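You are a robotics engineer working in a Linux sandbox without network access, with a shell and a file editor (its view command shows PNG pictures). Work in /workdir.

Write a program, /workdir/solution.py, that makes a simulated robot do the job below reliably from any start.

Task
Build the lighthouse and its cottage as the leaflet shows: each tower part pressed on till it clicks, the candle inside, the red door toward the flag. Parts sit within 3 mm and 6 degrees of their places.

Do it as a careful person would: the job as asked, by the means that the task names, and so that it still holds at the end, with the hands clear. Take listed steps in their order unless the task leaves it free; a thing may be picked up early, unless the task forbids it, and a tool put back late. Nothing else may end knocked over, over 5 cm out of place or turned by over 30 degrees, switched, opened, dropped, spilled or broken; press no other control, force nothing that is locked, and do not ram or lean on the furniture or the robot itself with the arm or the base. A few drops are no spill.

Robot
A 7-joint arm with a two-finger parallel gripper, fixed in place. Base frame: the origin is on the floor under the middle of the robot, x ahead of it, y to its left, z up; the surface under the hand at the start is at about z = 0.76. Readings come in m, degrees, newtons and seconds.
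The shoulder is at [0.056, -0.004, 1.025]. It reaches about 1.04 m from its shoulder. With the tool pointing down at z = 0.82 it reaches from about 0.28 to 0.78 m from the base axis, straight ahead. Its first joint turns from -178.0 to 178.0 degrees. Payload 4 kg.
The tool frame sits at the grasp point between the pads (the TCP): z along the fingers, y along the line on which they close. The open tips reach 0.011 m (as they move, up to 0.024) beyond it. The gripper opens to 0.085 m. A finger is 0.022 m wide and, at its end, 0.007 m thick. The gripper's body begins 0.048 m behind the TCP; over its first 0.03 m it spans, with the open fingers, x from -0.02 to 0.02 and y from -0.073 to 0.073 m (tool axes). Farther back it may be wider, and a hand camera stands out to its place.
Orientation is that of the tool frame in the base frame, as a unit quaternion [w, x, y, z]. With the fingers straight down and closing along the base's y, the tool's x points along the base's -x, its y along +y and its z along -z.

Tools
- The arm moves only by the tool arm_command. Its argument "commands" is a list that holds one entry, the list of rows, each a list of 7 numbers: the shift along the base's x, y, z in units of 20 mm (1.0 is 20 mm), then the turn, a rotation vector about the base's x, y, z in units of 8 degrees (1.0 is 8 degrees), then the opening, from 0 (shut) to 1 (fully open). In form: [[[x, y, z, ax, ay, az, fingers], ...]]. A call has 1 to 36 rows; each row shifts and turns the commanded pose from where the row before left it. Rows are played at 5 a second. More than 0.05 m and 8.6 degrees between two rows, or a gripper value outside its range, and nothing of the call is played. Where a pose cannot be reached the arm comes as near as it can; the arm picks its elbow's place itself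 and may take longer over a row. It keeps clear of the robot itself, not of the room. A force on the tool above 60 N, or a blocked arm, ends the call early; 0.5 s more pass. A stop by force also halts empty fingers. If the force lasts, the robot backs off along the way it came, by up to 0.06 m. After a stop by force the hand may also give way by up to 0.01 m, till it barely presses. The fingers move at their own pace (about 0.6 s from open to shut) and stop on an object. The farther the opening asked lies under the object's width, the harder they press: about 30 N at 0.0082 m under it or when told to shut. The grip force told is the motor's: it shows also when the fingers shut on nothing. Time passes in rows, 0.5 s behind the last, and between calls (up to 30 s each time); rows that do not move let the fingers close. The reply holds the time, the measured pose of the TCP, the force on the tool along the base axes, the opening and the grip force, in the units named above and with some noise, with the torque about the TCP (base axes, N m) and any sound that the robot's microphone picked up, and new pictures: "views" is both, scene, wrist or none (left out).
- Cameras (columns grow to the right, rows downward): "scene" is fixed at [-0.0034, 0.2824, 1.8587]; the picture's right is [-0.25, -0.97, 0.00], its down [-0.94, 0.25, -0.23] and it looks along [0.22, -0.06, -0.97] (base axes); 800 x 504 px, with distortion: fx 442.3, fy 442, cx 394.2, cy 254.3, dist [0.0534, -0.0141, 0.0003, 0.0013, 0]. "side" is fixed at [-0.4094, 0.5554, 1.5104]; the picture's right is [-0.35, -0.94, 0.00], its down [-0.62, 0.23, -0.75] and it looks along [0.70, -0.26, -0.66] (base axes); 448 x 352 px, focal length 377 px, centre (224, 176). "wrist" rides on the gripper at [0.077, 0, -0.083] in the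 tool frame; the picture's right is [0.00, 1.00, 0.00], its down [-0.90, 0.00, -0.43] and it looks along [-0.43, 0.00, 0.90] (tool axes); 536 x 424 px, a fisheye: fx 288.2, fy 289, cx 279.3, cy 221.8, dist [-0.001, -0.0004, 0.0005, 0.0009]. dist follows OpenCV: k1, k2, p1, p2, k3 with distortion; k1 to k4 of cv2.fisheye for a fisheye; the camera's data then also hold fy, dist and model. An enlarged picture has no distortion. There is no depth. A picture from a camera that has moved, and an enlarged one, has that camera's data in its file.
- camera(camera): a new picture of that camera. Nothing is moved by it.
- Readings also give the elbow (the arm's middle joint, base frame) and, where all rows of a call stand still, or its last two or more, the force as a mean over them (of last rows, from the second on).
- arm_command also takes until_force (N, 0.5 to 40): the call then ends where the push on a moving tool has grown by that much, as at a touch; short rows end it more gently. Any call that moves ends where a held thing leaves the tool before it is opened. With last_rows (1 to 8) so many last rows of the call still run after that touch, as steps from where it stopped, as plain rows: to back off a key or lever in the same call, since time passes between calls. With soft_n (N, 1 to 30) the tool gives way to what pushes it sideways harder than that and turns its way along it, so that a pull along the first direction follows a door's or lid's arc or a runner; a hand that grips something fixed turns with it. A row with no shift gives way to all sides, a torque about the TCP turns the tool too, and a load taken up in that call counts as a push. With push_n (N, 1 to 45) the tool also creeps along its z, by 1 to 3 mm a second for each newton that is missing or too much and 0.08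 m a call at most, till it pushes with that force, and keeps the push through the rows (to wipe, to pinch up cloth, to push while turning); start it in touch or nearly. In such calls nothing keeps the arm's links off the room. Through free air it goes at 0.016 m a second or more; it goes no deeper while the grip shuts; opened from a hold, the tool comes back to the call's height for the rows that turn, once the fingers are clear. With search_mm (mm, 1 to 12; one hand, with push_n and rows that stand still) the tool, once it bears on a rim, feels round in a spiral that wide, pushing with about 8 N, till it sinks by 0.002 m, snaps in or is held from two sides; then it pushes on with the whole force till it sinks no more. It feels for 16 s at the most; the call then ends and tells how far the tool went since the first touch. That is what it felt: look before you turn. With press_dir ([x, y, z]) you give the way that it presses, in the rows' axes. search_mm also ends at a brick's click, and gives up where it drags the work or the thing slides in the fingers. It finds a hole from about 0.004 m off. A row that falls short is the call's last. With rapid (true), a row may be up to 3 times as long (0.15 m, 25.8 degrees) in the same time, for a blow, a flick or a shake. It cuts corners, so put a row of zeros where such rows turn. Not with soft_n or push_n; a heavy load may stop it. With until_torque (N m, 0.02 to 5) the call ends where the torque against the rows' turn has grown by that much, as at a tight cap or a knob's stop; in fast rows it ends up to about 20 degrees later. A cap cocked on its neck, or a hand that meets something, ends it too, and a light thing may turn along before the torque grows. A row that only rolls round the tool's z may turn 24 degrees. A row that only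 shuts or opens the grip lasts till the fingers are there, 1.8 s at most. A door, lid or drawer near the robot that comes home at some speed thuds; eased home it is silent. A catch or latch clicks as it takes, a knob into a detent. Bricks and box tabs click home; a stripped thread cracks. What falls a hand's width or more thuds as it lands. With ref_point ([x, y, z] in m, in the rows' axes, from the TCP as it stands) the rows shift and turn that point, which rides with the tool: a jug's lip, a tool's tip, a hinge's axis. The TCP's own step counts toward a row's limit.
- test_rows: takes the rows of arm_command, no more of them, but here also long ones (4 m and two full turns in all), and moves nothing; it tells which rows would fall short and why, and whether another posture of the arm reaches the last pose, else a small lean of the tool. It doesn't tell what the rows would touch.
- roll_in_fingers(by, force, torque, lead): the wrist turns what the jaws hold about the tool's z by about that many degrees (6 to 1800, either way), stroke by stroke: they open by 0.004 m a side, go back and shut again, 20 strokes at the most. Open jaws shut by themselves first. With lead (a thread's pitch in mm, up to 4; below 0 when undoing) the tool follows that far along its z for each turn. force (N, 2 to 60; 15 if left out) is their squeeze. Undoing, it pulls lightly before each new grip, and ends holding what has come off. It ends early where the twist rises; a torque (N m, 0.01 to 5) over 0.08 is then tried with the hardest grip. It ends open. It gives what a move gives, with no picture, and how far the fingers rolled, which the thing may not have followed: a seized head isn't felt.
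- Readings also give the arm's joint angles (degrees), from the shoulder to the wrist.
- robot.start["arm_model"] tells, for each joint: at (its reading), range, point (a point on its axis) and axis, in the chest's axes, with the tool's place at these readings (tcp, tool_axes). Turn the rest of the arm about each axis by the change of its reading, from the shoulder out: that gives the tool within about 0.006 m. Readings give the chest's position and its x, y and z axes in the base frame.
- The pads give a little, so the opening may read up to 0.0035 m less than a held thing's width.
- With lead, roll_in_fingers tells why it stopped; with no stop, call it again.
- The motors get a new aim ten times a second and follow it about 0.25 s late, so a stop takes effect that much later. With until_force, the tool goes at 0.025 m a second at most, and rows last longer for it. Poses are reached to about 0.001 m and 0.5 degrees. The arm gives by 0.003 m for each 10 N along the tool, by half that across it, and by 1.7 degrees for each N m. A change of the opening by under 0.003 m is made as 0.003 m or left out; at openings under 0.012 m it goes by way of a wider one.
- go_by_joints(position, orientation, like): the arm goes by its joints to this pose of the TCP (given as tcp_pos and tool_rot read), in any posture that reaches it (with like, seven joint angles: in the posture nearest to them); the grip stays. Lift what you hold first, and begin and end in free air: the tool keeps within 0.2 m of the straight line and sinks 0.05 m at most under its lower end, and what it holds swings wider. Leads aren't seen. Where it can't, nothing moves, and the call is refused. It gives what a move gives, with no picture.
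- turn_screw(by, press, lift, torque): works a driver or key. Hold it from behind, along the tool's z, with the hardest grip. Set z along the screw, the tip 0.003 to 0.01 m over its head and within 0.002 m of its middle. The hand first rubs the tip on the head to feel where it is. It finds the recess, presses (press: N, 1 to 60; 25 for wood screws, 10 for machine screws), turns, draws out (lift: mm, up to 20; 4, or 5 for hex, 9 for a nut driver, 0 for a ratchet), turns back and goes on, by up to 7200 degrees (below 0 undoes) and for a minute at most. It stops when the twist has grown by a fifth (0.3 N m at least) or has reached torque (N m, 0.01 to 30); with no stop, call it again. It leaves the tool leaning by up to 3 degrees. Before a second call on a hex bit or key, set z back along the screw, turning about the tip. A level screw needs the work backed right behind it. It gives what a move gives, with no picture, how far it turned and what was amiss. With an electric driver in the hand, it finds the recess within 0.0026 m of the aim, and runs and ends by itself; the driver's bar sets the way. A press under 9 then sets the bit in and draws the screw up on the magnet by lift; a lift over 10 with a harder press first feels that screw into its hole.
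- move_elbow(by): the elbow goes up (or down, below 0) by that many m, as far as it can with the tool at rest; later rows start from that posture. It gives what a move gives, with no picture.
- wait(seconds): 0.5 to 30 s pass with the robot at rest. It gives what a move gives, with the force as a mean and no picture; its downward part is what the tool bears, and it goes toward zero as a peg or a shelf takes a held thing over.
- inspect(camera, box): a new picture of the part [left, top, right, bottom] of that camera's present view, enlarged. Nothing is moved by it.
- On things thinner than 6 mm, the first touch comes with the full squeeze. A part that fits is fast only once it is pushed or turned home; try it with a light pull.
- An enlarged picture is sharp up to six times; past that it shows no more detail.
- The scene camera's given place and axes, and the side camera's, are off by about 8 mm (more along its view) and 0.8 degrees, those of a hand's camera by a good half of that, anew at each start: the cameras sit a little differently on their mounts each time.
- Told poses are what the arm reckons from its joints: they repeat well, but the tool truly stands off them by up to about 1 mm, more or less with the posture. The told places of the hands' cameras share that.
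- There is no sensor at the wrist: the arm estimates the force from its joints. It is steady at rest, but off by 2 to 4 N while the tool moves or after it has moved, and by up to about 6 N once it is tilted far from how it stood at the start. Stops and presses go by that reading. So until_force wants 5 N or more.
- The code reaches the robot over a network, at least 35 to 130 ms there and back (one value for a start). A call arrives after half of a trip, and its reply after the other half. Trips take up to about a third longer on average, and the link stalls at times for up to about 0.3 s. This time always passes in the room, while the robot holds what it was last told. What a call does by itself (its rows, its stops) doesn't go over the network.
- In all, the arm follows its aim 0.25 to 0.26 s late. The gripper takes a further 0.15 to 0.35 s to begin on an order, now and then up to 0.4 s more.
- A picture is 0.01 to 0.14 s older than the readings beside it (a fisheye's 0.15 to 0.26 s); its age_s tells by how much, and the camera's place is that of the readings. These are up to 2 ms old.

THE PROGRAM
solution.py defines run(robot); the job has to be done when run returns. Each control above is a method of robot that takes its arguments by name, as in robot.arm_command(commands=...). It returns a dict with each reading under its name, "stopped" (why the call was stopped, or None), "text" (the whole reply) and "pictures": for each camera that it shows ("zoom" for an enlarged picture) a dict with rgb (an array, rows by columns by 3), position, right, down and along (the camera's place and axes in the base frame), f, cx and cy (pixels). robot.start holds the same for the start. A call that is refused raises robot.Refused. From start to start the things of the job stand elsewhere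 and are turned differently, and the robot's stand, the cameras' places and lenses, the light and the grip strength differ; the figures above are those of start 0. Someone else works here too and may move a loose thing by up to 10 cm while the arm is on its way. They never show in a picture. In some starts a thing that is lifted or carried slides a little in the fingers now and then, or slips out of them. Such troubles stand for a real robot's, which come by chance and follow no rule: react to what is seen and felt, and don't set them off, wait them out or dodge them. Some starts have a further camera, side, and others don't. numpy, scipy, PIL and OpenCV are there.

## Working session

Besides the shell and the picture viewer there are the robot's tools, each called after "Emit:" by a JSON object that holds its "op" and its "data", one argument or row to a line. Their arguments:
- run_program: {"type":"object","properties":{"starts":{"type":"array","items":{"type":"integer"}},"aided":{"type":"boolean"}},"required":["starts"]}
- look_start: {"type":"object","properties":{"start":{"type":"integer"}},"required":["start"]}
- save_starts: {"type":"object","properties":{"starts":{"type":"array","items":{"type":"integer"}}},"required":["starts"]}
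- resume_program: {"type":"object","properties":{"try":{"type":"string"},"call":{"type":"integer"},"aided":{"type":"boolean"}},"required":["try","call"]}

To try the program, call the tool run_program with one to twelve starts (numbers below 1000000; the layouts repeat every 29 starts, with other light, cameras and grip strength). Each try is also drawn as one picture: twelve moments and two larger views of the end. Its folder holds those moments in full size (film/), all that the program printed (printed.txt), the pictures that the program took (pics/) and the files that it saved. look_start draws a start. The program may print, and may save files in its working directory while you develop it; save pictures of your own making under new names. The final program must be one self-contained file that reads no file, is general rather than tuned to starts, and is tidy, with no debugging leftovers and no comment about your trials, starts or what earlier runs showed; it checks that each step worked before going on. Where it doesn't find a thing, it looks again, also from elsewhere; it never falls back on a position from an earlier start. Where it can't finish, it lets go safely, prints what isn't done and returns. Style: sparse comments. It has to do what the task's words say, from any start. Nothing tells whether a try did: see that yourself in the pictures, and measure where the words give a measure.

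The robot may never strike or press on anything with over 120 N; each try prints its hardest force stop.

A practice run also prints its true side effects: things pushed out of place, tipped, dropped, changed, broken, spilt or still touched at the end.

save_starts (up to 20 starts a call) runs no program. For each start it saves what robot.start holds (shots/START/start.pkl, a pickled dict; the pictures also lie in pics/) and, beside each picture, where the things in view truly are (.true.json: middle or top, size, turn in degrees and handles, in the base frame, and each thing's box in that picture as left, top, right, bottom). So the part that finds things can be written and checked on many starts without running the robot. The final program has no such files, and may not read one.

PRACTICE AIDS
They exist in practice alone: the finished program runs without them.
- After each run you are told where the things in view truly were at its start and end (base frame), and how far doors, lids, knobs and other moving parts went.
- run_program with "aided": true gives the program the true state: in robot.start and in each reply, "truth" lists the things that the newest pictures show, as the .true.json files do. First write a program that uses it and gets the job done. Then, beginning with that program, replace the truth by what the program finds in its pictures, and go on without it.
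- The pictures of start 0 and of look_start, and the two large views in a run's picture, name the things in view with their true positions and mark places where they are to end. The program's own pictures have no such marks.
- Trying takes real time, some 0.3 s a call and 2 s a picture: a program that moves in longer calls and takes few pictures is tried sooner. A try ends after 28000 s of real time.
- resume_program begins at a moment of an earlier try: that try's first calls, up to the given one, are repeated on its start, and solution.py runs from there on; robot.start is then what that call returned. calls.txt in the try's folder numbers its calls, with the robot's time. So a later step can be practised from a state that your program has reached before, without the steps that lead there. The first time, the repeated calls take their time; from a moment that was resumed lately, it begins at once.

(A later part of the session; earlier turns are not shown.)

View /workdir/pics/a.png

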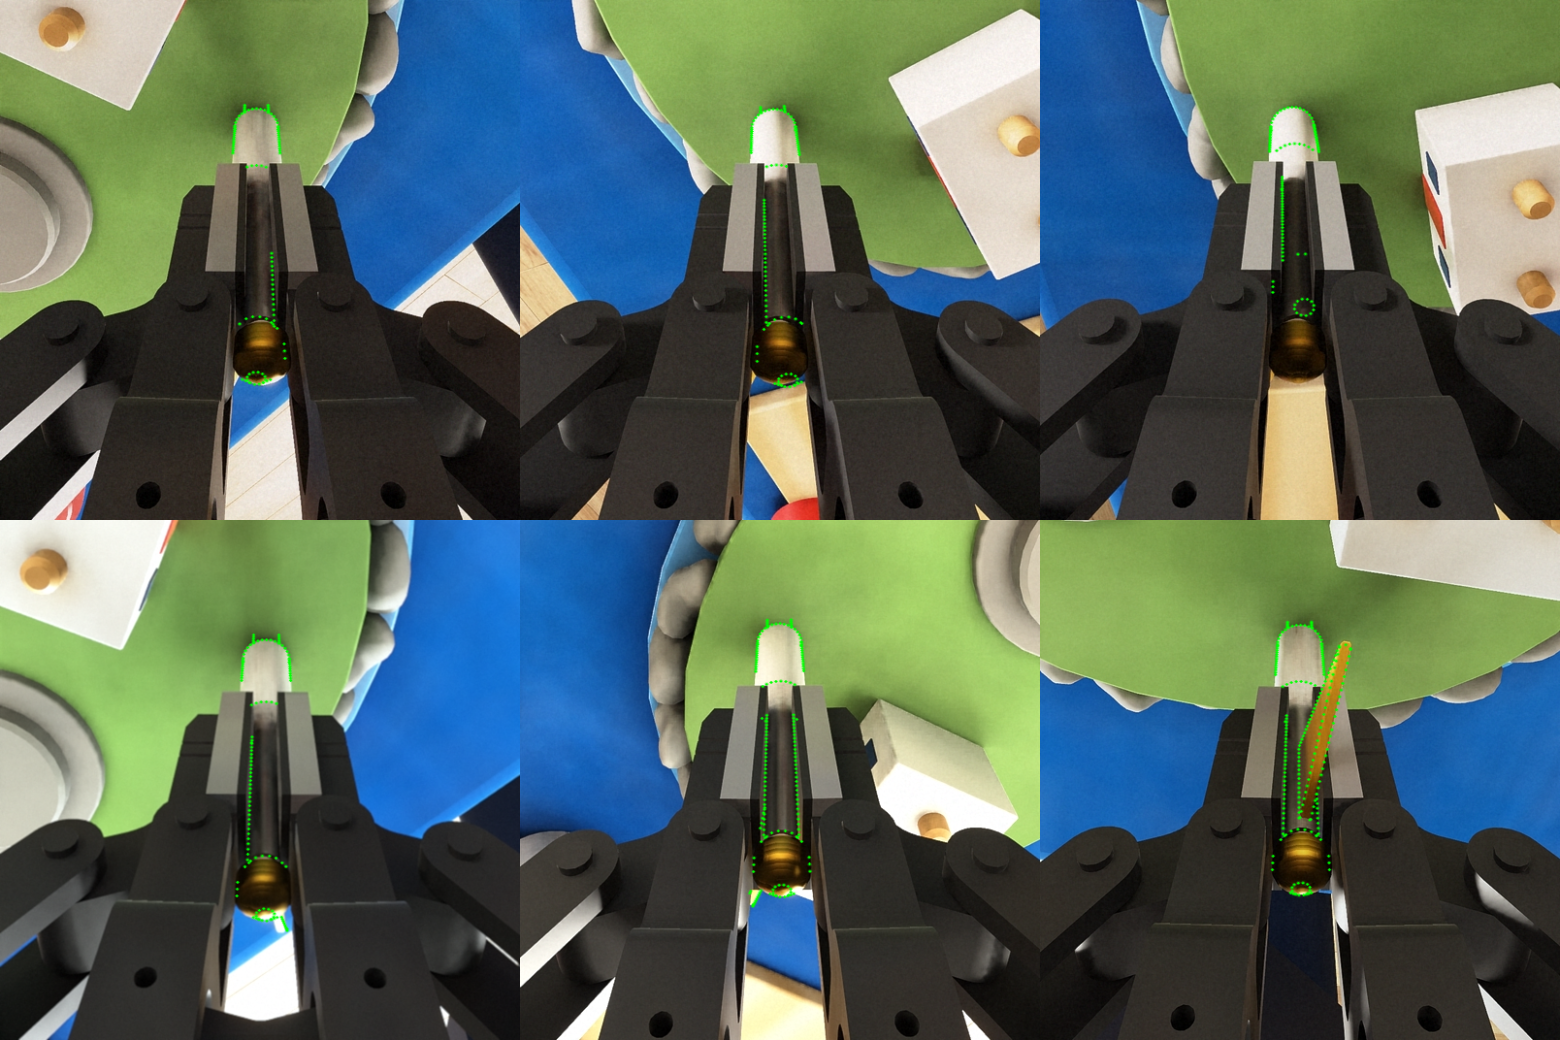

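```bash
cd /workdir; wc -l src/*.py dev/spy.py; cat mk.sh; cat src/a_geom.py src/b_parts.py
```

```text
  266 src/a_geom.py
  190 src/b_parts.py
  241 src/c_vision.py
  186 src/e_arm.py
   92 src/f_world.py
  160 src/g_find.py
   69 src/h_move.py
  192 src/i_plan.py
  207 src/j_scout.py
  284 src/k_job.py
   97 dev/spy.py
 1984 total
#!/bin/sh
cd /workdir
cat src/*.py > solution.py
[ "$1" = final ] || cat dev/spy.py >> solution.py
python3 -m py_compile solution.py && (python3 -m pyflakes solution.py 2>/dev/null; true)
"""Builds the toy lighthouse of the leaflet, guided by the hand camera."""
import functools
import itertools

import cv2
import numpy as np
from scipy.ndimage import map_coordinates
from scipy.optimize import least_squares
from scipy.spatial import ConvexHull
from scipy.spatial.transform import Rotation

MM = 0.001
X, Y, Z = np.eye(3)


# ---------------------------------------------------------------- geometry

def unit(v):
    v = np.asarray(v, float)
    return v / np.maximum(np.linalg.norm(v, axis=-1, keepdims=True), 1e-12)


def spin(vector):
    return cv2.Rodrigues(np.asarray(vector, float))[0]


def turn(axis, degrees):
    return spin(unit(axis) * np.radians(degrees))


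def rotvec(R):
    return Rotation.from_matrix(R).as_rotvec()


def angle(a, b):
    return float(np.degrees(np.arccos(np.clip(unit(a) @ unit(b), -1, 1))))


def swing(a, b):
    """The shortest turn that takes direction a to direction b."""
    axis = np.cross(a, b)
    if np.linalg.norm(axis) < 1e-9:
        axis = np.cross(a, X if abs(a[0]) < 0.9 else Y)
    return turn(axis, angle(a, b))


def heading(v):
    return float(np.degrees(np.arctan2(v[1], v[0])))


def wrap(degrees, period=360):
    return (degrees + period / 2) % period - period / 2


def level(v):
    return np.array([v[0], v[1], 0.0])


class Pose:
    def __init__(self, R=None, p=(0, 0, 0)):
        self.R = np.eye(3) if R is None else np.array(R, float)
        self.p = np.array(p, float)

    def __matmul__(self, other):
        return Pose(self.R @ other.R, self.R @ other.p + self.p)

    def __call__(self, points):
        return np.asarray(points, float) @ self.R.T + self.p

    def into(self, points):
        return (np.asarray(points, float) - self.p) @ self.R

    def inv(self):
        return Pose(self.R.T, -self.R.T @ self.p)

    def shifted(self, v):
        return Pose(self.R, self.p + v)

    def turned(self, R, about):
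        return Pose(R @ self.R, about + R @ (self.p - about))

    def toward(self, other, share):
        return Pose(spin(rotvec(other.R @ self.R.T) * share) @ self.R, self.p + (other.p - self.p) * share)

    def apart(self, other):
        return (float(np.linalg.norm(other.p - self.p)),
                float(np.degrees(np.linalg.norm(rotvec(other.R @ self.R.T)))))


class Cone:
    """A solid frustum on an axis along z."""

    def __init__(self, at, r0, z0, r1, z1):
        self.at, self.r0, self.z0, self.z1 = np.array([*at, 0.0]), r0, z0, z1
        self.slope = (r1 - r0) / (z1 - z0)

    def distance(self, points):
        x, y, z = (points - self.at).T
        side = (np.hypot(x, y) - self.r0 - self.slope * (np.clip(z, self.z0, self.z1) - self.z0))
        side = side / np.hypot(1, self.slope)
        ends = np.maximum(self.z0 - z, z - self.z1)
        return np.where((side > 0) & (ends > 0), np.hypot(side, ends), np.maximum(side, ends))

    def hides(self, points, eye, slack):
        p, d = points - self.at, eye - points
        dz = np.where(np.abs(d[:, 2]) < 1e-9, 1e-9, d[:, 2])
        trim = min(slack, (self.z1 - self.z0) / 4)
        a, b = (self.z0 + trim - p[:, 2]) / dz, (self.z1 - trim - p[:, 2]) / dz
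        first, last = np.maximum(np.minimum(a, b), 0), np.minimum(np.maximum(a, b), 1)
        r, dr = self.r0 - slack + self.slope * (p[:, 2] - self.z0), self.slope * dz
        A = d[:, 0] ** 2 + d[:, 1] ** 2 - dr ** 2
        B = p[:, 0] * d[:, 0] + p[:, 1] * d[:, 1] - r * dr
        C = p[:, 0] ** 2 + p[:, 1] ** 2 - r ** 2
        t = np.stack([first, last, np.clip(-B / np.maximum(A, 1e-12), first, last)])
        return (first < last) & ((A * t + 2 * B) * t + C < 0).any(0)

    def outline(self, eye):
        """The two lines along which the side turns away from the eye."""
        e = eye - self.at
        cosine = (self.r0 + self.slope * (e[2] - self.z0)) / max(np.hypot(e[0], e[1]), 1e-9)
        if abs(cosine) > 0.97:
            return []
        r1 = self.r0 + self.slope * (self.z1 - self.z0)
        sides = np.arctan2(e[1], e[0]) + np.array([-1, 1]) * np.arccos(cosine)
        outs = [np.array([np.cos(a), np.sin(a), 0]) for a in sides]
        return [(self.at + o * self.r0 + Z * self.z0, self.at + o * r1 + Z * self.z1) for o in outs]


class Block:
    """A convex solid with flat faces."""

    def __init__(self, corners):
        self.corners = np.array(corners, float)
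        self.hull = ConvexHull(self.corners)
        planes = np.unique(self.hull.equations.round(7), axis=0)
        self.normals, self.offsets = planes[:, :3], planes[:, 3]

    def distance(self, points):
        return (points @ self.normals.T + self.offsets).max(1)

    def hides(self, points, eye, slack):
        out = points @ self.normals.T + self.offsets + slack
        rate = (eye - points) @ self.normals.T
        t = -out / np.where(np.abs(rate) < 1e-12, 1e-12, rate)
        return np.where(rate < 0, t, 0).max(1).clip(0) < np.where(rate >= 0, t, 1).min(1).clip(None, 1)

    def creases(self):
        hull = self.hull
        for i, (face, near) in enumerate(zip(hull.simplices, hull.neighbors)):
            for k, j in enumerate(near):
                if j > i and hull.equations[i, :3] @ hull.equations[j, :3] < 0.99:
                    yield self.corners[np.delete(face, k)]


def box(xs, ys, zs):
    return np.array(list(itertools.product(xs, ys, zs)), float)


def along(a, b, step):
    n = max(1, int(np.linalg.norm(b - a) / step))
    return a + np.outer((np.arange(n) + 0.5) / n, b - a), np.tile(unit(b - a), (n, 1))


def fill(triangle, step):
    n = int(max(np.linalg.norm(triangle - np.roll(triangle, 1, 0), axis=1)) / step) + 1
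    return np.array([(i, j, n - i - j) for i in range(n + 1) for j in range(n + 1 - i)]) / n @ triangle


def thinned(points, size):
    return np.unique(np.round(points / size), axis=0, return_index=True)[1]


def circle(n):
    a = np.arange(n) * 2 * np.pi / n
    return np.stack([np.cos(a), np.sin(a), 0 * a], 1)


class Shape:
    """Solids, edges and coloured surface points of a thing. It is described in mm and kept in m."""

    def __init__(self, step=1.5, clear=False):
        self.step, self.clear = step * MM, clear
        self.solids = []
        self.points, self.tangents = np.zeros((0, 3)), np.zeros((0, 3))
        self.skin, self.colours = np.zeros((0, 3)), np.zeros(0, str)

    def _edge(self, points, tangents):
        self.points, self.tangents = np.vstack([self.points, points]), np.vstack([self.tangents, tangents])

    def cover(self, points, colour):
        self.skin = np.vstack([self.skin, points])
        self.colours = np.append(self.colours, [colour] * len(points))
        return self

    def ring(self, r, z, at=(0, 0)):
        out = circle(max(12, int(2 * np.pi * r * MM / self.step)))
        self._edge((out * r + [*at, z]) * MM, np.cross(Z, out))
        return self

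    def lathe(self, profile, colour="", at=(0, 0), rings=None):
        """A turned body; profile holds (radius, height) from below, rings the places with a sharp edge."""
        for i in range(len(profile)) if rings is None else rings:
            self.ring(*profile[i], at)
        closed = np.array([(0, profile[0][1]), *profile, (0, profile[-1][1])], float) * MM
        for a, b in zip(closed, closed[1:]):
            if b[1] > a[1]:
                self.solids.append(Cone(np.array(at) * MM, *a, *b))
            for r, z in np.linspace(a, b, int(np.linalg.norm(b - a) / (2.5 * self.step)) + 1, endpoint=False):
                out = circle(int(2 * np.pi * r / (2.5 * self.step)) + 3)
                self.cover(out * r + [at[0] * MM, at[1] * MM, z], colour)
        return self

    def block(self, corners, colour="", edges=True):
        solid = Block(np.array(corners, float) * MM)
        self.solids.append(solid)
        for a, b in solid.creases() if edges else ():
            self._edge(*along(a, b, self.step))
        points = np.vstack([solid.corners] + [fill(solid.corners[f], 2 * self.step) for f in solid.hull.simplices])
        kept = np.union1d(np.arange(len(solid.corners)), thinned(points, 3 * self.step))
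        return self.cover(points[kept], colour)

    def line(self, *corners):
        corners = np.array(corners, float) * MM
        for a, b in zip(corners, corners[1:]):
            self._edge(*along(a, b, self.step))
        return self

    def middle(self):
        return (self.skin.min(0) + self.skin.max(0)) / 2

    def radius(self):
        return float(np.linalg.norm(self.skin - self.middle, axis=1).max())

    def edges(self, eye):
        lines = [along(a, b, self.step) for s in self.solids if isinstance(s, Cone)
                 for a, b in s.outline(eye) if np.linalg.norm(b - a) > 1.713 * self.step]
        return (np.vstack([self.points] + [p for p, _ in lines]),
                np.vstack([self.tangents] + [t for _, t in lines]))

    def hides(self, points, eye, slack=0.15 * MM):
        hidden = np.zeros(len(points), bool)
        for solid in () if self.clear else self.solids:
            hidden |= solid.hides(points, eye, slack)
        return hidden

    def distance(self, points):
        return np.min([solid.distance(points) for solid in self.solids], 0)


class Group(Shape):
    """Shapes that are fixed to each other; members holds (shape, pose)."""

    def __init__(self, members):
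        super().__init__()
        self.members = members
        for shape, pose in members:
            self.skin, self.colours = np.vstack([self.skin, pose(shape.skin)]), np.append(self.colours, shape.colours)

    def edges(self, eye):
        found = [(pose, *shape.edges(pose.into(eye))) for shape, pose in self.members]
        return np.vstack([pose(p) for pose, p, _ in found]), np.vstack([t @ pose.R.T for pose, _, t in found])

    def hides(self, points, eye, slack=0.15 * MM):
        return np.any([shape.hides(pose.into(points), pose.into(eye), slack) for shape, pose in self.members], 0)


# ---------------------------------------------------------------- the things (mm)

BOARD_TOP, GRASS = 9 * MM, 30 * MM
TOWER_AT, COTTAGE_AT, FLAG_AT = (-49.5, 12.65), (47.9, 6.7), (17.8, -49.5)


def island_shape():
    shape = Shape().lathe([(34.05, 0), (34.05, 3.6), (24.7, 3.6), (24.7, 9.2), (23.2, 11)], "white", TOWER_AT)
    for side in (-15, 15):
        shape.lathe([(4, 0), (4, 7.3), (2.65, 9.5)], at=(COTTAGE_AT[0] + side, COTTAGE_AT[1]))
    return shape.ring(4.15, 0, FLAG_AT)


def shore_shape():
    rim = circle(24)
    return Shape(6).block([*(rim * [128, 93, 0] - Z * 30), *(rim * [120, 85, 0] - Z * 8), *(rim * [106, 74, 0])],
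                          edges=False)


def board_on_cloth():
    shape = Shape(8).block(box([-135, 135], [-120, 120], [-9, 0]))
    points = box(np.arange(-160, 161, 20), np.arange(-145, 146, 20.7), [0])
    out = (np.abs(points[:, :2]) - [135, 120]).max(1)
    return shape.cover(points[out < -10] * MM, "wood").cover(points[out > 10] * MM, "cloth")


def storey_shape(r, colour):
    return Shape().lathe([(r, 0), (r - 2, 32), (r - 6.2, 32), (r - 6.2, 37.5), (r - 7.7, 39)], colour).ring(r - 4, 0)


def cottage_shape():
    shape = Shape().block(box([-28, 28], [-20, 20], [0, 30]), "white")
    for x in (-1, 1):
        shape.lathe([(3.8, 30), (3.8, 35.5), (2.3, 37)], at=(15 * x, 0)).ring(4.2, 0, (15 * x, 0))
        for y in (-20.1, 20.1):
            shape.line(*[(x * u, y, z) for u, z in ((13, 11.4), (21, 11.4), (21, 21.8), (13, 21.8), (13, 11.4))])
    return shape


def roof_shape():
    shape = Shape().block([*box([-30.2, 30.2], [-22, 22], [0, 8.4]), (-30.2, 0, 25.8), (30.2, 0, 25.8)], "navy")
    return shape.ring(4.2, 0, (-15, 0)).ring(4.2, 0, (15, 0))


def flag_shape():
    shape = Shape(1.2).lathe([(2.6, 0), (3.8, 1.3), (3.8, 16.6)], rings=[0])
    shape.lathe([(6.5, 16.6), (6.5, 46.8), (3.2, 51.2), (3.2, 89.5)], "white", rings=[0, 1])
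    shape.lathe([(3.2, 89.5), (4.8, 92), (4.8, 96.2), (1.5, 99)], rings=[0, 3])
    pennant = [(3, 67.2), (34.2, 77.4), (3, 87.5)]
    return shape.block([(x, y, z) for x, z in pennant for y in (-1, 1)], "yellow")


def gallery_shape():
    shape = Shape().lathe([(21, 0), (29, 9.2), (29, 17.4), (17.1, 17.4), (17.1, 24)], "navy", rings=[0, 1, 2, 4])
    return shape.ring(16, 25.2).ring(12.5, 24).ring(17, 0)


def candle_shape():
    shape = Shape(1).lathe([(12.1, 0), (12.1, 19.4)], "cream", rings=[1]).ring(12.15, 0.7)
    return shape.lathe([(2, 19.4), (4.5, 25), (1.1, 33)], "yellow", rings=[1])


def lantern_shape():
    return Shape(clear=True).lathe([(20.9, 0), (20.9, 38.4)]).ring(20.9, 3.1).ring(20.9, 35).ring(17.7, 38.4)


def dome_shape():
    shape = Shape().lathe([(25.7, 0), (25.7, 11), (3.3, 28)], "red", rings=[0, 1]).ring(21.3, 0)
    return shape.lathe([(3, 28), (4.8, 31.3), (4.8, 34.8), (1, 38.3)], rings=[1, 2])


ISLAND, SHORE = island_shape(), shore_shape()
BOARD = Shape(10).block(box([-135, 135], [-120, 120], [-40, 0]))
BOARD_ON_CLOTH = board_on_cloth()
HOLDER = Shape().block(box([-20, 20], [-20, 20], [0, 22])).ring(4.4, 22)


class Part:
    """One piece of the kit.

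    seat: its pose on the island; entry: how far it slides on; period: the turn after which it looks the same.
    bands: (width, bottom, top, directions) where the pads can take it.
    rests: (tip about x, tip about y) in which it can lie, the usual one first. marks: points of its dark patches.
    """

    def __init__(self, name, shape, colour, at, height, entry, bands, rests, period=0, marks=None, clicks=False):
        self.name, self.shape, self.colour, self.bands = name, shape, colour, bands
        self.seat, self.entry = Pose(None, np.array([*at, height]) * MM), entry * MM
        self.rests = [turn(Y, about_y) @ turn(X, about_x) for about_x, about_y in rests]
        self.period, self.marks, self.clicks = period, marks, clicks
        self.round, self.stands = period <= 90, rests[0] == (0, 0)
        self.steepest = 15 if self.stands else 75
        self.pose, self.last_at = None, None
        self.placed = self.staged = self.clicked = self.handled = False
        self.views, self.not_at, self.failed = [], [], []

    def lose(self):
        self.last_at, self.pose = self.pose.p, None

    def look(self, R):
        """Numbers that are the same for turns that give the same outline."""
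        across = np.outer(R[:, 0], R[:, 0]).ravel() if self.stands else R[:, 0]
        return np.r_[R[:, 2], across * (not self.round)]

    def turns(self, thorough):
        """The ways in which it may lie on the table, also leaning on an edge."""
        rests = self.rests if thorough or not self.stands else self.rests[:1]
        yaws = [turn(Z, yaw) for yaw in np.linspace(0, 360, 2 * int(350 * self.shape.radius) + 2, endpoint=False)]
        turns = [yaw @ rest for rest in rests for yaw in yaws]
        if self.stands and (thorough or self.round):
            turns += [turn(axis, 20) @ yaw for axis in circle(8) for yaw in yaws]
        return [turns[i] for i in thinned(np.array([self.look(R) for R in turns]), 0.013)]


def kit():
    """The parts in the leaflet's order."""
    around, finely = range(0, 360, 15), range(0, 360, 5)
    pennant_in_view = [yaw for yaw in finely if abs(wrap(yaw, 180)) <= 40]
    door = box([-3, 0, 3], [-20.1], [5, 9, 13]) * MM
    parts = [
        Part("cottage", cottage_shape(), "white", COTTAGE_AT, 0, 9.5, [(40, 0, 30, (0, 180)), (56, 0, 30, (90, 270))],
             [(0, 0), (90, 0), (0, 90), (165, 0)], 360, door),
        Part("flag", flag_shape(), "white", FLAG_AT, -16.6, 16.6,
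             [(13, 17, 47, finely), (6.4, 52, 66, finely), (7.6, 1, 16, finely), (9.6, 90, 98, pennant_in_view)],
             [(90, 10), (-90, 10)], 360),
        Part("roof", roof_shape(), "navy", COTTAGE_AT, 30, 7, [(60.4, 0, 20, (90, 270)), (44, 0, 8.4, (0, 180))],
             [(0, 0), (142, 0), (90, 0), (0, 90)], 180)]
    for i, name in enumerate(("large white storey", "large red storey", "small white storey", "small red storey")):
        r, colour = 29 - 2 * i, name.split()[1]
        pane = box([r - 0.9], [-2, 0, 2], [14, 16.5, 19]) * MM
        windows = np.vstack([pane @ turn(Z, yaw) for yaw in range(0, 360, 90)]) if colour == "white" else None
        parts.append(Part(name, storey_shape(r, colour), colour, TOWER_AT, 4 + 32 * i, 7, [(2 * r - 2, 6, 32, around)],
                          [(0, 0), (93.6, 0), (180, 0)], 90 if colour == "white" else 0, windows, True))
    return parts + [
        Part("gallery", gallery_shape(), "navy", TOWER_AT, 132, 7, [(58, 9, 18, around)],
             [(0, 0), (180, 0), (90, 0), (45, 0), (150, 0)], clicks=True),
        Part("candle", candle_shape(), "cream", TOWER_AT, 150, 7, [(24, 0, 19, around)], [(0, 0), (90, 0)]),
        Part("lantern", lantern_shape(), "", TOWER_AT, 150, 7, [(42, 8, 38, around)], [(0, 0), (90, 0)], clicks=True),
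        Part("dome", dome_shape(), "red", TOWER_AT, 181, 7, [(51.4, 0, 11, around)],
             [(0, 0), (133, 0), (90, 0)], clicks=True)]


# ---------------------------------------------------------------- the hand (mm, tool frame)

OPEN = 0.085
CAMERA = Pose([[0, -0.9026, -0.4305], [1, 0, 0], [0, -0.4305, 0.9026]], (0.077, 0, -0.083))


def tip_reach(gap):
    """How far the finger tips stand beyond the TCP at this opening."""
    return np.sqrt(0.0575 ** 2 - (gap / 2 - 0.0055) ** 2) - 0.033


@functools.lru_cache(maxsize=None)
def hand_shape(gap):
    half, tip = gap / 2, tip_reach(gap * MM) / MM
    shape = Shape(1.3)
    for side in ([1, 1, 1], [1, -1, 1]):
        shape.block(box([-11, 11], [half, half + 7], [tip - 38, tip]) * side, "finger", False)
        shape.block(box([-7.5, 7.5], [half + 7, half + 13.5], [tip - 45, tip - 6]) * side, "finger", False)
    shape.step = 2.5 * MM
    for side in ([1, 1, 1], [1, -1, 1]):
        knee = box([-13.5, 13.5], [half + 1.5, half + 14], [tip - 39, tip - 48])
        shape.block(np.vstack([knee, box([-19.5, 19.5], [7, 19], [-78])]) * side, "link", False)
        elbow = box([-11, 11], [half + 12, half + 32], [tip - 46, tip - 58])
        shape.block(np.vstack([elbow, box([-11, 11], [35, 59 + gap / 9], [-82 - gap / 9])]) * side, "link", False)
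    return shape.block([*box([-16, 16], [-18, 18], [-48]), *box([-31, 31], [-37, 37], [-82])], "link", False)


def hand(gap):
    return hand_shape(round(gap / MM))


def wrist_points():
    shape = Shape(4).lathe([(38, -350), (38, -82)])
    shape.block([*box([54, 84], [-13, 13], [-117, -83]), *box([30, 40], [-6, 6], [-120])])
    return shape.block(box([30, 67], [-42, 42], [-162, -128])).block(box([-51, -30], [-15, 15], [-119, -79])).skin


WRIST = wrist_points()


@functools.lru_cache(maxsize=None)
def hand_cloud(gap):
    """Points on the hand at an opening in mm, and the berth that each should keep."""
    shape = hand_shape(gap)
    berth = np.r_[np.where(shape.colours == "finger", 0, 2 * MM), np.full(len(WRIST), 6 * MM)]
    return np.vstack([shape.skin, WRIST]), berth
```

```bash
cd /workdir; cat src/e_arm.py src/f_world.py
```

```text
# ---------------------------------------------------------------- the arm

SPAN = 0.732


class Trouble(Exception):
    """A step did not go as planned."""


class Kinematics:
    def __init__(self, start):
        model = start["arm_model"]
        chest = Pose(np.array(start["chest axes"]).T, start["chest position"])
        self.zero, self.limits = np.radians(model["at"]), np.radians(model["range"])
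        self.points, self.axes = chest(model["point"]), unit(np.array(model["axis"]) @ chest.R.T)
        self.tool = told_pose(start)

    def forward(self, q):
        R, p = np.eye(3), np.zeros(3)
        points, axes = np.zeros((7, 3)), np.zeros((7, 3))
        for i in range(7):
            points[i], axes[i] = R @ self.points[i] + p, R @ self.axes[i]
            R = R @ spin(self.axes[i] * (q[i] - self.zero[i]))
            p = points[i] - R @ self.points[i]
        tool = Pose(R, p) @ self.tool
        return tool, np.vstack([np.cross(axes, tool.p - points).T, 0.2 * axes.T])

    def descend(self, pose, q):
        low, high = self.limits.T + np.radians([[5, 5, 5, 8, 5, 4, 8], [-5, -5, -5, -5, -5, -4, -8]])
        for i in range(40):
            tool, J = self.forward(q)
            error = np.r_[pose.p - tool.p, 0.2 * cv2.Rodrigues(pose.R @ tool.R.T)[0][:, 0]]
            if np.linalg.norm(error) < 0.7 * MM:
                return q
            inverse = J.T @ np.linalg.inv(J @ J.T + 2e-4 * np.eye(6))
            upright = -0.3 * q * [0, 0, 1, 0, 0, 0, 0] * (i < 6)
            step = inverse @ error + upright - inverse @ (J @ upright)
            q = np.clip(q + step / max(1, np.abs(step).max() / 0.6), low, high)
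        return None

    def wrist(self, tcp, direction):
        """Where the wrist is, seen from the shoulder."""
        return tcp - direction * np.linalg.norm(self.tool.p - self.points[5]) - self.points[1]

    def pulled_in(self, pose):
        wrist = self.wrist(pose.p, pose.R[:, 2])
        over = np.hypot(*wrist[:2]) - np.sqrt(max(SPAN ** 2 - wrist[2] ** 2, 0.01))
        return pose.shifted(-max(over, 0) * unit(level(wrist)))

    def solve(self, pose):
        """Joint angles (degrees) with the elbow up that reach a pose, or None."""
        wrist = self.wrist(pose.p, pose.R[:, 2])
        if not 0.25 < np.linalg.norm(wrist) < SPAN:
            return None
        found = []
        for roll, bend in ((0, 60), (0, -50), (90, 50), (-90, 50)):
            q = np.radians([heading(wrist), 45, 0, 75, roll, bend, 0])
            for last in (0, 120, -120):
                trial = np.r_[q[:6], np.radians(last)]
                if self.forward(trial)[0].R[:, 0] @ pose.R[:, 0] > self.forward(q)[0].R[:, 0] @ pose.R[:, 0]:
                    q = trial
            q = self.descend(pose, q)
            if q is not None:
                found.append(np.degrees(q))
                if abs(found[-1][4]) < 60:
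                    break
        return min(found, key=strain, default=None)


def strain(q):
    """How awkward a posture is: 0 is easy, 1 is near a joint's end."""
    over = np.maximum([abs(q[2]) - 30, 35 - q[3], q[3] - 125, abs(q[4]) - 70, abs(q[5]) - 100, abs(q[6]) - 110], 0)
    return float(np.sum((over / [60, 25, 15, 90, 15, 55]) ** 2))


def told_pose(reply):
    w, x, y, z = reply["tool_rot"]
    return Pose(Rotation.from_quat([x, y, z, w]).as_matrix(), reply["tcp_pos"])


class Arm:
    """Moves the tool. Poses are those that the hand camera implies; drift is their offset from the told ones."""

    def __init__(self, robot):
        self.robot, self.model, self.lens = robot, Kinematics(robot.start), robot.start["pictures"]["wrist"]
        self.frame = np.array(self.lens["rgb"].shape[1::-1])
        self.mount, self.drift, self.snaps = Pose(), np.zeros(3), 0
        self.note(robot.start)
        self.aim, self.opening = self.told, min(self.gap, OPEN)

    def note(self, reply):
        self.told, self.gap = told_pose(reply), reply["finger_gap"]
        self.force, self.joints = np.array(reply["contact_force"]), np.array(reply["joint angles"])
        self.elbow, self.stopped = reply["elbow"], reply["stopped"]
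        heard = str(reply.get("heard"))
        self.snaps += heard.count("snap") + heard.count("click") - heard.count("pop")

    @property
    def pose(self):
        return self.told.shifted(-self.drift)

    def rows(self, poses, pace, turn_pace):
        rows, last = [], self.aim
        for pose in poses:
            pose = pose.shifted(self.drift)
            shift, twist = pose.p - last.p, np.degrees(rotvec(pose.R @ last.R.T))
            n = int(max(np.linalg.norm(shift) / pace, np.linalg.norm(twist) / turn_pace)) + 1
            rows += [[*map(float, shift / n / 0.02), *map(float, twist / n / 8), float(self.opening / OPEN)]] * n
            last = pose
        return rows

    def can_follow(self, poses):
        return "every row" in self.robot.test_rows(commands=[self.rows(poses, 1, 170)])["text"]

    def follow(self, poses, pace=0.02, pressing=False, **options):
        """Goes through the poses on straight lines; tells whether nothing stopped it."""
        rows = self.rows(poses, pace, 7.5)
        rows.append([0] * 6 + rows[0][6:])
        for i in range(0, len(rows), 36):
            self.note(self.robot.arm_command(commands=[rows[i:i + 36]], **options))
            if self.stopped:
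                self.aim = self.told
                return False
        self.aim = poses[-1].shifted(self.drift)
        distance, degrees = self.aim.apart(self.told)
        if not pressing and (distance > 2.5 * MM or degrees > 1.2) and np.linalg.norm(self.force) < 7:
            self.aim = self.told
        return True

    def settle(self, pose, within=0.4 * MM):
        """Works off what the joints' friction leaves of a move."""
        for _ in range(4):
            error = pose.p - self.pose.p
            twist = rotvec(pose.R @ self.pose.R.T)
            if np.linalg.norm(error * [1, 1, 0.5]) < within and np.linalg.norm(twist) < np.radians(0.5):
                break
            if not self.follow([Pose(spin(0.8 * twist) @ self.aim.R, self.aim.p - self.drift + 0.8 * error)]):
                break

    def push(self, force, search=False):
        """Pushes straight down for a moment, giving way sideways or feeling round for the hole."""
        rows = [[0] * 6 + [self.opening / OPEN]] * 10
        way = {"search_mm": 4} if search else {"soft_n": 1}
        self.note(self.robot.arm_command(commands=[rows], push_n=force, press_dir=[0, 0, -1], **way))
        self.aim = self.told

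    def grip(self, opening):
        self.opening = float(np.clip(opening, 0, OPEN))
        self.note(self.robot.arm_command(commands=[[[0] * 6 + [self.opening / OPEN]] * 3]))

    def raise_elbow(self):
        try:
            self.note(self.robot.move_elbow(by=0.25))
        except self.robot.Refused:
            return
        self.aim = self.told

    def swing_to(self, pose, joints):
        x, y, z, w = Rotation.from_matrix(pose.R).as_quat()
        try:
            self.note(self.robot.go_by_joints(position=(pose.p + self.drift).tolist(), like=joints.tolist(),
                                              orientation=[float(v) for v in (w, x, y, z)]))
        except self.robot.Refused:
            return False
        self.aim = self.told
        return not self.stopped

    def picture(self, corners):
        view = View(self.robot.inspect(camera="wrist", box=[int(c) for c in corners])["pictures"]["zoom"])
        view.tool, view.gap = Pose(self.told.R, view.told.p - self.told.R @ CAMERA.p), self.gap
        view.correct(self.mount)
        self.drift = self.told.p - view.tool.p
        return view

    def look(self, point, half):
        """An enlarged picture from the hand camera that spans so far round a point."""
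        v = (self.pose @ self.mount @ CAMERA).into(point)
        centre = unit(v[:2]) * np.radians(angle(v, Z)) * self.lens["f"] + [self.lens["cx"], self.lens["cy"]]
        reach = min(np.arctan(half / np.linalg.norm(v)) * self.lens["f"], 170)
        centre = np.clip(centre, 60, self.frame - 60)
        return self.picture(np.r_[np.maximum(centre - reach, 0), np.minimum(centre + reach, self.frame)])

    def look_wide(self):
        return self.picture(np.tile(self.frame, 2) * [0.04, 0, 0.96, 0.71])


# ---------------------------------------------------------------- the table

CELL, CELLS = 0.01, 241


class World:
    """What is known of the table and the things on it."""

    def __init__(self):
        self.table, self.parts = 0.76, kit()
        self.island, self.holder, self.boards = None, None, []
        self.places = grid(Z * self.table, CELL * (CELLS // 2 + 0.1), CELL)
        self.cloth, self.bare = np.zeros((2, CELLS * CELLS), bool)
        self.top, self.clutter = np.ones((CELLS, CELLS), np.uint8), np.ones((CELLS, CELLS))

    def ground(self):
        bodies = [(BOARD, board) for board in self.boards] + [(HOLDER, self.holder)]
        return [body for body in bodies + [(SHORE, self.island), (ISLAND, self.island)] if body[1]]

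    def things(self, without=None):
        return [(part.shape, part.pose) for part in self.parts if part.pose and part is not without]

    def bodies(self, without=None):
        return self.ground() + self.things(without)

    def assembly(self):
        """The island with the parts that are in place."""
        return Group([(ISLAND, Pose())] + [(part.shape, part.seat) for part in self.parts if part.placed])

    def move_island(self, pose):
        self.island = Pose(turn(Z, heading(pose.R[:, 0])), pose.p)
        for part in self.parts:
            if part.placed:
                part.pose = self.island @ part.seat

    def misfit(self, part):
        """How far a part is from its seat: sideways, in height, in tilt and in turn."""
        pose = (self.island @ part.seat).inv() @ part.pose
        yaw = wrap(heading(pose.R[:, 0]), part.period) if part.period else 0
        return np.linalg.norm(pose.p[:2]), pose.p[2], angle(pose.R[:, 2], Z), abs(yaw)

    def at_seat(self, part):
        return np.linalg.norm(part.pose.p - self.island(part.seat.p)) < 0.02 and angle(part.pose.R[:, 2], Z) < 30

    def floor(self, points):
        """The likely height of the ground under each point."""
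        on_island = SHORE.distance(self.island.into(points) * [1, 1, 0] - Z * MM) < 0
        return self.table + np.where(on_island, GRASS, 0.7 * BOARD_TOP)

    def map_table(self, views):
        """Finds the cloth's extent, and the large patches that show no cloth, wood or grass: the other things."""
        places = self.places
        for view in views:
            cloth, wood, grass = (view.tint(hue, places) > 0.6 for hue in ("cloth", "wood", "grass"))
            seen = cloth | wood | grass
            seen[seen] = ~view.covered(places[seen])
            self.cloth, self.bare = self.cloth | (seen & cloth), self.bare | seen
        self.bare |= self.room(places + Z * 0.006, self.ground(), 0.005) < 0.004
        cloth, strange = (cv2.medianBlur(m.reshape(CELLS, CELLS).astype(np.uint8), 3) for m in (self.cloth, ~self.bare))
        self.top = cv2.fillConvexPoly(0 * cloth, cv2.convexHull(cv2.findNonZero(cloth)), 1)
        middle = places[self.top.ravel() > 0].mean(0)
        in_front = (places - middle) @ unit(level(middle)) < 0
        strange &= self.top | ~in_front.reshape(CELLS, CELLS)
        large = cv2.morphologyEx(strange, cv2.MORPH_OPEN, np.ones((7, 7)))
        for _ in range(3):
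            large = strange & cv2.dilate(large, np.ones((3, 3)))
        outside, inside = (cv2.distanceTransform(m, cv2.DIST_L2, 5) for m in (1 - large, large))
        self.clutter = np.minimum(outside - inside + large - 0.5, CELLS) * CELL

    @staticmethod
    def read(chart, points):
        return map_coordinates(chart, points[:, :2].T / CELL + CELLS // 2, float, order=1, mode="nearest")

    def clear_of_clutter(self, points):
        """How far each point is from the other things on the table, which are low or lean back."""
        height = points[:, 2] - self.table
        return np.maximum(self.read(self.clutter, points) + 0.5 * np.maximum(height - 0.08, 0), height - 0.3)

    def open_table(self, points):
        near_top = cv2.dilate(self.top, np.ones((3, 3)))
        return (self.read(near_top, points) > 0.5) & (self.read(self.clutter, points) > -0.02)

    def room(self, points, bodies, reach=0.05, table=True):
        """How far each point is from the bodies and the table, up to reach."""
        room = np.minimum(points[:, 2] - self.table, reach) if table else np.full(len(points), reach)
        for shape, pose in bodies:
            near = np.linalg.norm(points - pose(shape.middle), axis=1) < shape.radius + reach
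            if near.any():
                room[near] = np.minimum(room[near], shape.distance(pose.into(points[near])))
        return room
```

```bash
cd /workdir; cat src/k_job.py
```

```text
# ---------------------------------------------------------------- the job

TRIES = 12


class Builder:
    def __init__(self, robot):
        self.world = World()
        self.arm = Mover(robot, self.world)
        self.scout, self.planner = Scout(robot, self.arm, self.world), Planner(self.world, self.arm.model)
        self.part, self.move, self.grasp = None, None, None

    def holding(self):
        return max(self.move.width - 0.0045, 0.002) < self.arm.gap < self.move.width + 0.004

    def held_pose(self):
        return self.arm.pose @ self.grasp.inv()

    def back_off(self, stance):
        tool = self.arm.pose
        self.arm.follow([tool.shifted(-stance.back * tool.R[:, 2])], 0.012)

    def reach_for(self, part, move):
        """Brings the open fingers round a part, after a last look at it."""
        arm, take, shape, others = self.arm, move.take, part.shape, self.world.things(part)
        arm.opening = take.opening
        arm.travel(take.tool.shifted(-take.back * take.tool.R[:, 2]))
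        view = arm.look(part.pose(shape.middle), shape.radius + 0.012)
        seen = fit(shape, part.pose, [view], (1.5, 1, 0.7, 0.5, 0.3), stiffness_of(1, 3, 2, 1), others)
        if in_sight(shape, seen, view, others) > 0.4:
            if appraise(shape, seen, [view], others) < 0.18 or seen.apart(part.pose)[0] > 0.004:
                raise Trouble("it has moved")
            part.pose = fit(shape, seen, part.views + [view], (0.7, 0.5, 0.3), others=others)
        tool = part.pose @ move.grasp
        part.failed.append(tool)
        arm.settle(tool.shifted(-take.back * tool.R[:, 2]), 0.7 * MM)
        if arm.follow([tool.shifted(-0.006 * tool.R[:, 2])], 0.005, until_force=9):
            arm.follow([tool], 0.003, until_force=7)
        if np.linalg.norm(arm.pose.p - tool.p) > 0.003:
            self.back_off(take)
            raise Trouble("the fingers met something")
        if not arm.stopped:
            arm.settle(tool, 0.6 * MM)

    def take(self, part, move):
        self.reach_for(part, move)
        arm = self.arm
        arm.grip(0)
        tool = arm.pose
        self.part, self.move = part, move
        self.grasp = Pose(move.grasp.R, part.pose.into(tool.p) - move.grasp.R[:, 1] * (
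            (part.pose.into(tool.p) - move.grasp.p) @ move.grasp.R[:, 1]))
        if not self.holding():
            self.let_go(move.take)
            raise Trouble("the fingers missed it")
        part.handled = True
        part.lose()
        arm.load = self.grasp.into(part.shape.skin[thinned(part.shape.skin, 0.008)])

    def let_go(self, stance):
        """Eases off, opens the fingers and draws back."""
        arm, part = self.arm, self.part
        arm.follow([arm.pose], pressing=True)
        part.pose = self.held_pose() if self.holding() else part.pose
        self.part, arm.load = None, arm.load[:0]
        arm.grip(stance.opening)
        self.back_off(stance)

    def check_grasp(self, view):
        """Finds how the part sits in the fingers; it may have slid."""
        if not self.holding():
            raise Trouble("it slipped out")
        shape, guess, tool = self.part.shape, self.held_pose(), self.arm.pose
        fits = [fit(shape, guess, [view], (1.5, 1, 0.7, 0.5, 0.3, 0.2), stiffness_of(1, 2, 2, 2))]
        if appraise(shape, fits[0], [view]) < 0.4:
            for x, z, degrees in itertools.product((0, -0.005, 0.005), (0, 0.005, 0.01), (0, -12, 12)):
                start = guess.turned(turn(tool.R[:, 1], degrees), tool.p).shifted(tool.R @ [x, 0, z])
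                fits.append(fit(shape, start, [view], (2, 1.5, 1, 0.7, 0.5, 0.3, 0.2), stiffness_of(4, 4, 3, 3)))
        score, pose = max(((appraise(shape, pose, [view]), pose) for pose in fits), key=lambda f: f[0])
        if score < 0.15:
            raise Trouble("it sits askew in the fingers")
        self.grasp = pose.inv() @ tool

    def look_at_load(self):
        view = self.arm.look(self.held_pose()(self.part.shape.middle), self.part.shape.radius + 0.012)
        self.check_grasp(view)
        return view

    def lift(self):
        if not self.arm.follow([self.arm.pose.shifted(Z * 0.025)], 0.008) or not self.holding():
            raise Trouble("it slipped out")

    def hover(self, tool, aside):
        """Carries the part to a pose beside another, or as little above it as keeps the way between them clear."""
        for _ in range(12):
            if self.arm.berth([tool.shifted(aside * share) for share in (0, 0.5, 1)]) > 0.012:
                break
            tool = tool.shifted(Z * 0.008)
        self.arm.travel(tool.shifted(aside))

    def set_down(self, target, stance):
        """Lowers the part on to the table or a board till that bears it."""
        arm = self.arm
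        arm.travel((target @ self.grasp).shifted(Z * 0.02))
        arm.follow([(target @ self.grasp).shifted(-Z * 0.005)], 0.003, True, until_force=6)
        self.let_go(stance)

    def restage(self, part, move):
        self.take(part, move)
        self.lift()
        self.arm.travel(move.leave.tool.shifted(Z * 0.03))
        self.look_at_load()
        self.set_down(move.target, move.leave)

    def line_up(self, seat):
        """Brings the part just over its seat, given in the island's frame; gives the tool's pose when it is home."""
        arm, world, part = self.arm, self.world, self.part
        for _ in range(3):
            home = world.island @ seat @ self.grasp
            self.hover(home.shifted(Z * (part.entry + HOVER)), -0.05 * part.stands * unit(level(home.R[:, 0])))
            view = arm.look(world.island(seat.p + Z * part.entry), 0.075)
            if not self.scout.check_island(view, [(part.shape, self.held_pose())]):
                continue
            self.look_at_load()
            over = (world.island @ seat @ self.grasp).shifted(Z * (part.entry + 0.005))
            if not arm.follow([Pose(over.R, level(over.p) + Z * arm.pose.p[2])]) or not arm.follow([over], 0.005,
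                                                                                                    until_force=9):
                raise Trouble("it met something over its seat")
            self.look_at_load()
            home = world.island @ seat @ self.grasp
            arm.settle(home.shifted(Z * (part.entry + 0.004)))
            return home
        raise Trouble("the island keeps moving")

    def slide_on(self, home):
        """Lowers the part on to its seat; tells whether it went over the rim."""
        arm = self.arm
        arm.follow([home.shifted(-Z * 0.004)], 0.0025, True, until_force=7)
        for search in (False, True):
            if arm.pose.p[2] - home.p[2] > self.part.entry + 0.004 or not self.holding():
                break
            arm.push(11, search)
            if arm.pose.p[2] - home.p[2] < 0.003:
                return True
        return False

    def press(self, snaps_before):
        """Presses the part on, harder each time, till it and all under it have clicked."""
        arm, part = self.arm, self.part
        wanted = max(snaps_before, sum(other.clicked for other in self.world.parts)) + 1
        for force in (22, 28, 34, 40):
            arm.push(force)
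            if arm.snaps >= wanted:
                break
        arm.push(2)
        part.clicked = arm.snaps > snaps_before

    def fit_on(self, part, move):
        arm, seat = self.arm, self.world.island.inv() @ move.target
        self.take(part, move)
        self.lift()
        for _ in range(3):
            home = self.line_up(seat)
            snaps = arm.snaps
            if self.slide_on(home):
                break
            arm.follow([arm.pose.shifted(Z * 0.02)], 0.005)
        else:
            raise Trouble("it does not go on")
        if part.clicks:
            self.press(snaps)
        else:
            arm.push(2)
        self.let_go(move.leave)
        part.pose, part.failed = self.world.island @ seat, []

    def bring(self, part):
        """Puts a part on its seat or, if the hand cannot do that in one go, lays it ready on a board."""
        planner, staged = self.planner, part.staged
        part.staged = False
        if move := not staged and planner.to_seat(part, 4 if part.stands else 5.5):
            self.fit_on(part, move)
        elif move := not staged and planner.to_board(part):
            self.restage(part, move)
            part.staged, part.failed = True, []
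        elif move := planner.to_seat(part, 10):
            self.fit_on(part, move)
        else:
            raise Trouble("the fingers cannot get round it")

    def take_in_place(self, part, target):
        move = self.planner.move(part, [(target, 0)], 0, 14)
        if not move:
            raise Trouble("the fingers cannot get round it")
        self.take(part, move)
        return move

    def press_again(self, part):
        move = self.take_in_place(part, part.pose)
        self.press(self.arm.snaps)
        self.let_go(move.leave)

    def turn_flag(self, part):
        """Turns the standing flag till the pennant points as in the leaflet. It may spin as the fingers shut."""
        arm, world = self.arm, self.world
        target = Pose(world.island.R, part.pose.p)
        part.pose = Pose(turn(Z, heading(part.pose.R[:, 0])), part.pose.p)
        move = self.take_in_place(part, target)
        for _ in range(3):
            tool, guess = arm.pose, self.held_pose()
            view = arm.look(guess(Z * 0.065), 0.05)
            score, seen = max(sightings_at_seat(part, guess, [view], world), key=lambda f: f[0])
            if score > 0.25:
                self.grasp = Pose(turn(Z, heading(seen.R[:, 0])), guess.p).inv() @ tool
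            planned = roll_of(move.leave.tool) - roll_of(tool)
            degrees = planned + wrap(heading(target.R[:, 0]) - heading(self.held_pose().R[:, 0]) - planned)
            if abs(degrees) < 1:
                break
            arm.follow([tool.turned(turn(Z, degrees * share), guess.p) for share in np.linspace(0.2, 1, 5)])
        self.let_go(move.leave)

    def attempt(self, part):
        """Looks at a part and does the next thing that it needs; tells whether it needed nothing."""
        self.scout.locate(part)
        aside, above, tilt, yaw = self.world.misfit(part)
        seated = aside < 0.005 and above < 0.003 and tilt < 5
        if part.clicked and self.world.at_seat(part):
            return True
        part.clicked = False
        if not seated or (part.stands and not part.round and yaw > 6):
            self.bring(part)
        elif part.clicks:
            self.press_again(part)
        elif not part.stands and yaw > 3:
            self.turn_flag(part)
        else:
            return True
        return False

    def recover(self):
        """Frees the hand: a part that is still held goes back to where it was taken."""
        part, arm = self.part, self.arm
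        if not part:
            return
        arm.grip(0)
        if arm.gap > 0.002:
            try:
                arm.follow([arm.pose.shifted(Z * 0.02)], 0.008)
                return self.set_down(self.move.take.tool @ self.move.grasp.inv(), self.move.take)
            except Trouble:
                arm.grip(0)
        if arm.gap > 0.002:
            arm.follow([arm.pose.shifted(-Z * 0.35)], 0.005, True, until_force=6)
        part.last_at = arm.pose.p
        self.let_go(self.move.take)

    def build(self, part):
        """Works at a part till it is seen to be in place."""
        part.placed, troubles = False, []
        for _ in range(TRIES):
            try:
                if self.attempt(part):
                    part.placed, part.views = True, []
                    self.world.move_island(self.world.island)
                    return
            except Trouble as trouble:
                self.recover()
                troubles.append(str(trouble))
                if troubles.count(NOWHERE) > 1:
                    break
        raise Trouble(f"the {part.name}: {troubles[-1] if troubles else 'it does not sit right'}")


def run(robot):
    builder = Builder(robot)
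    parts = builder.world.parts
    try:
        builder.scout.survey()
        for part in parts + [part for part in parts if part.name in ("flag", "roof")]:
            builder.build(part)
    except Trouble as trouble:
        print(f"Stopped, {trouble}. Not in place: {', '.join(part.name for part in parts if not part.placed)}.")
```

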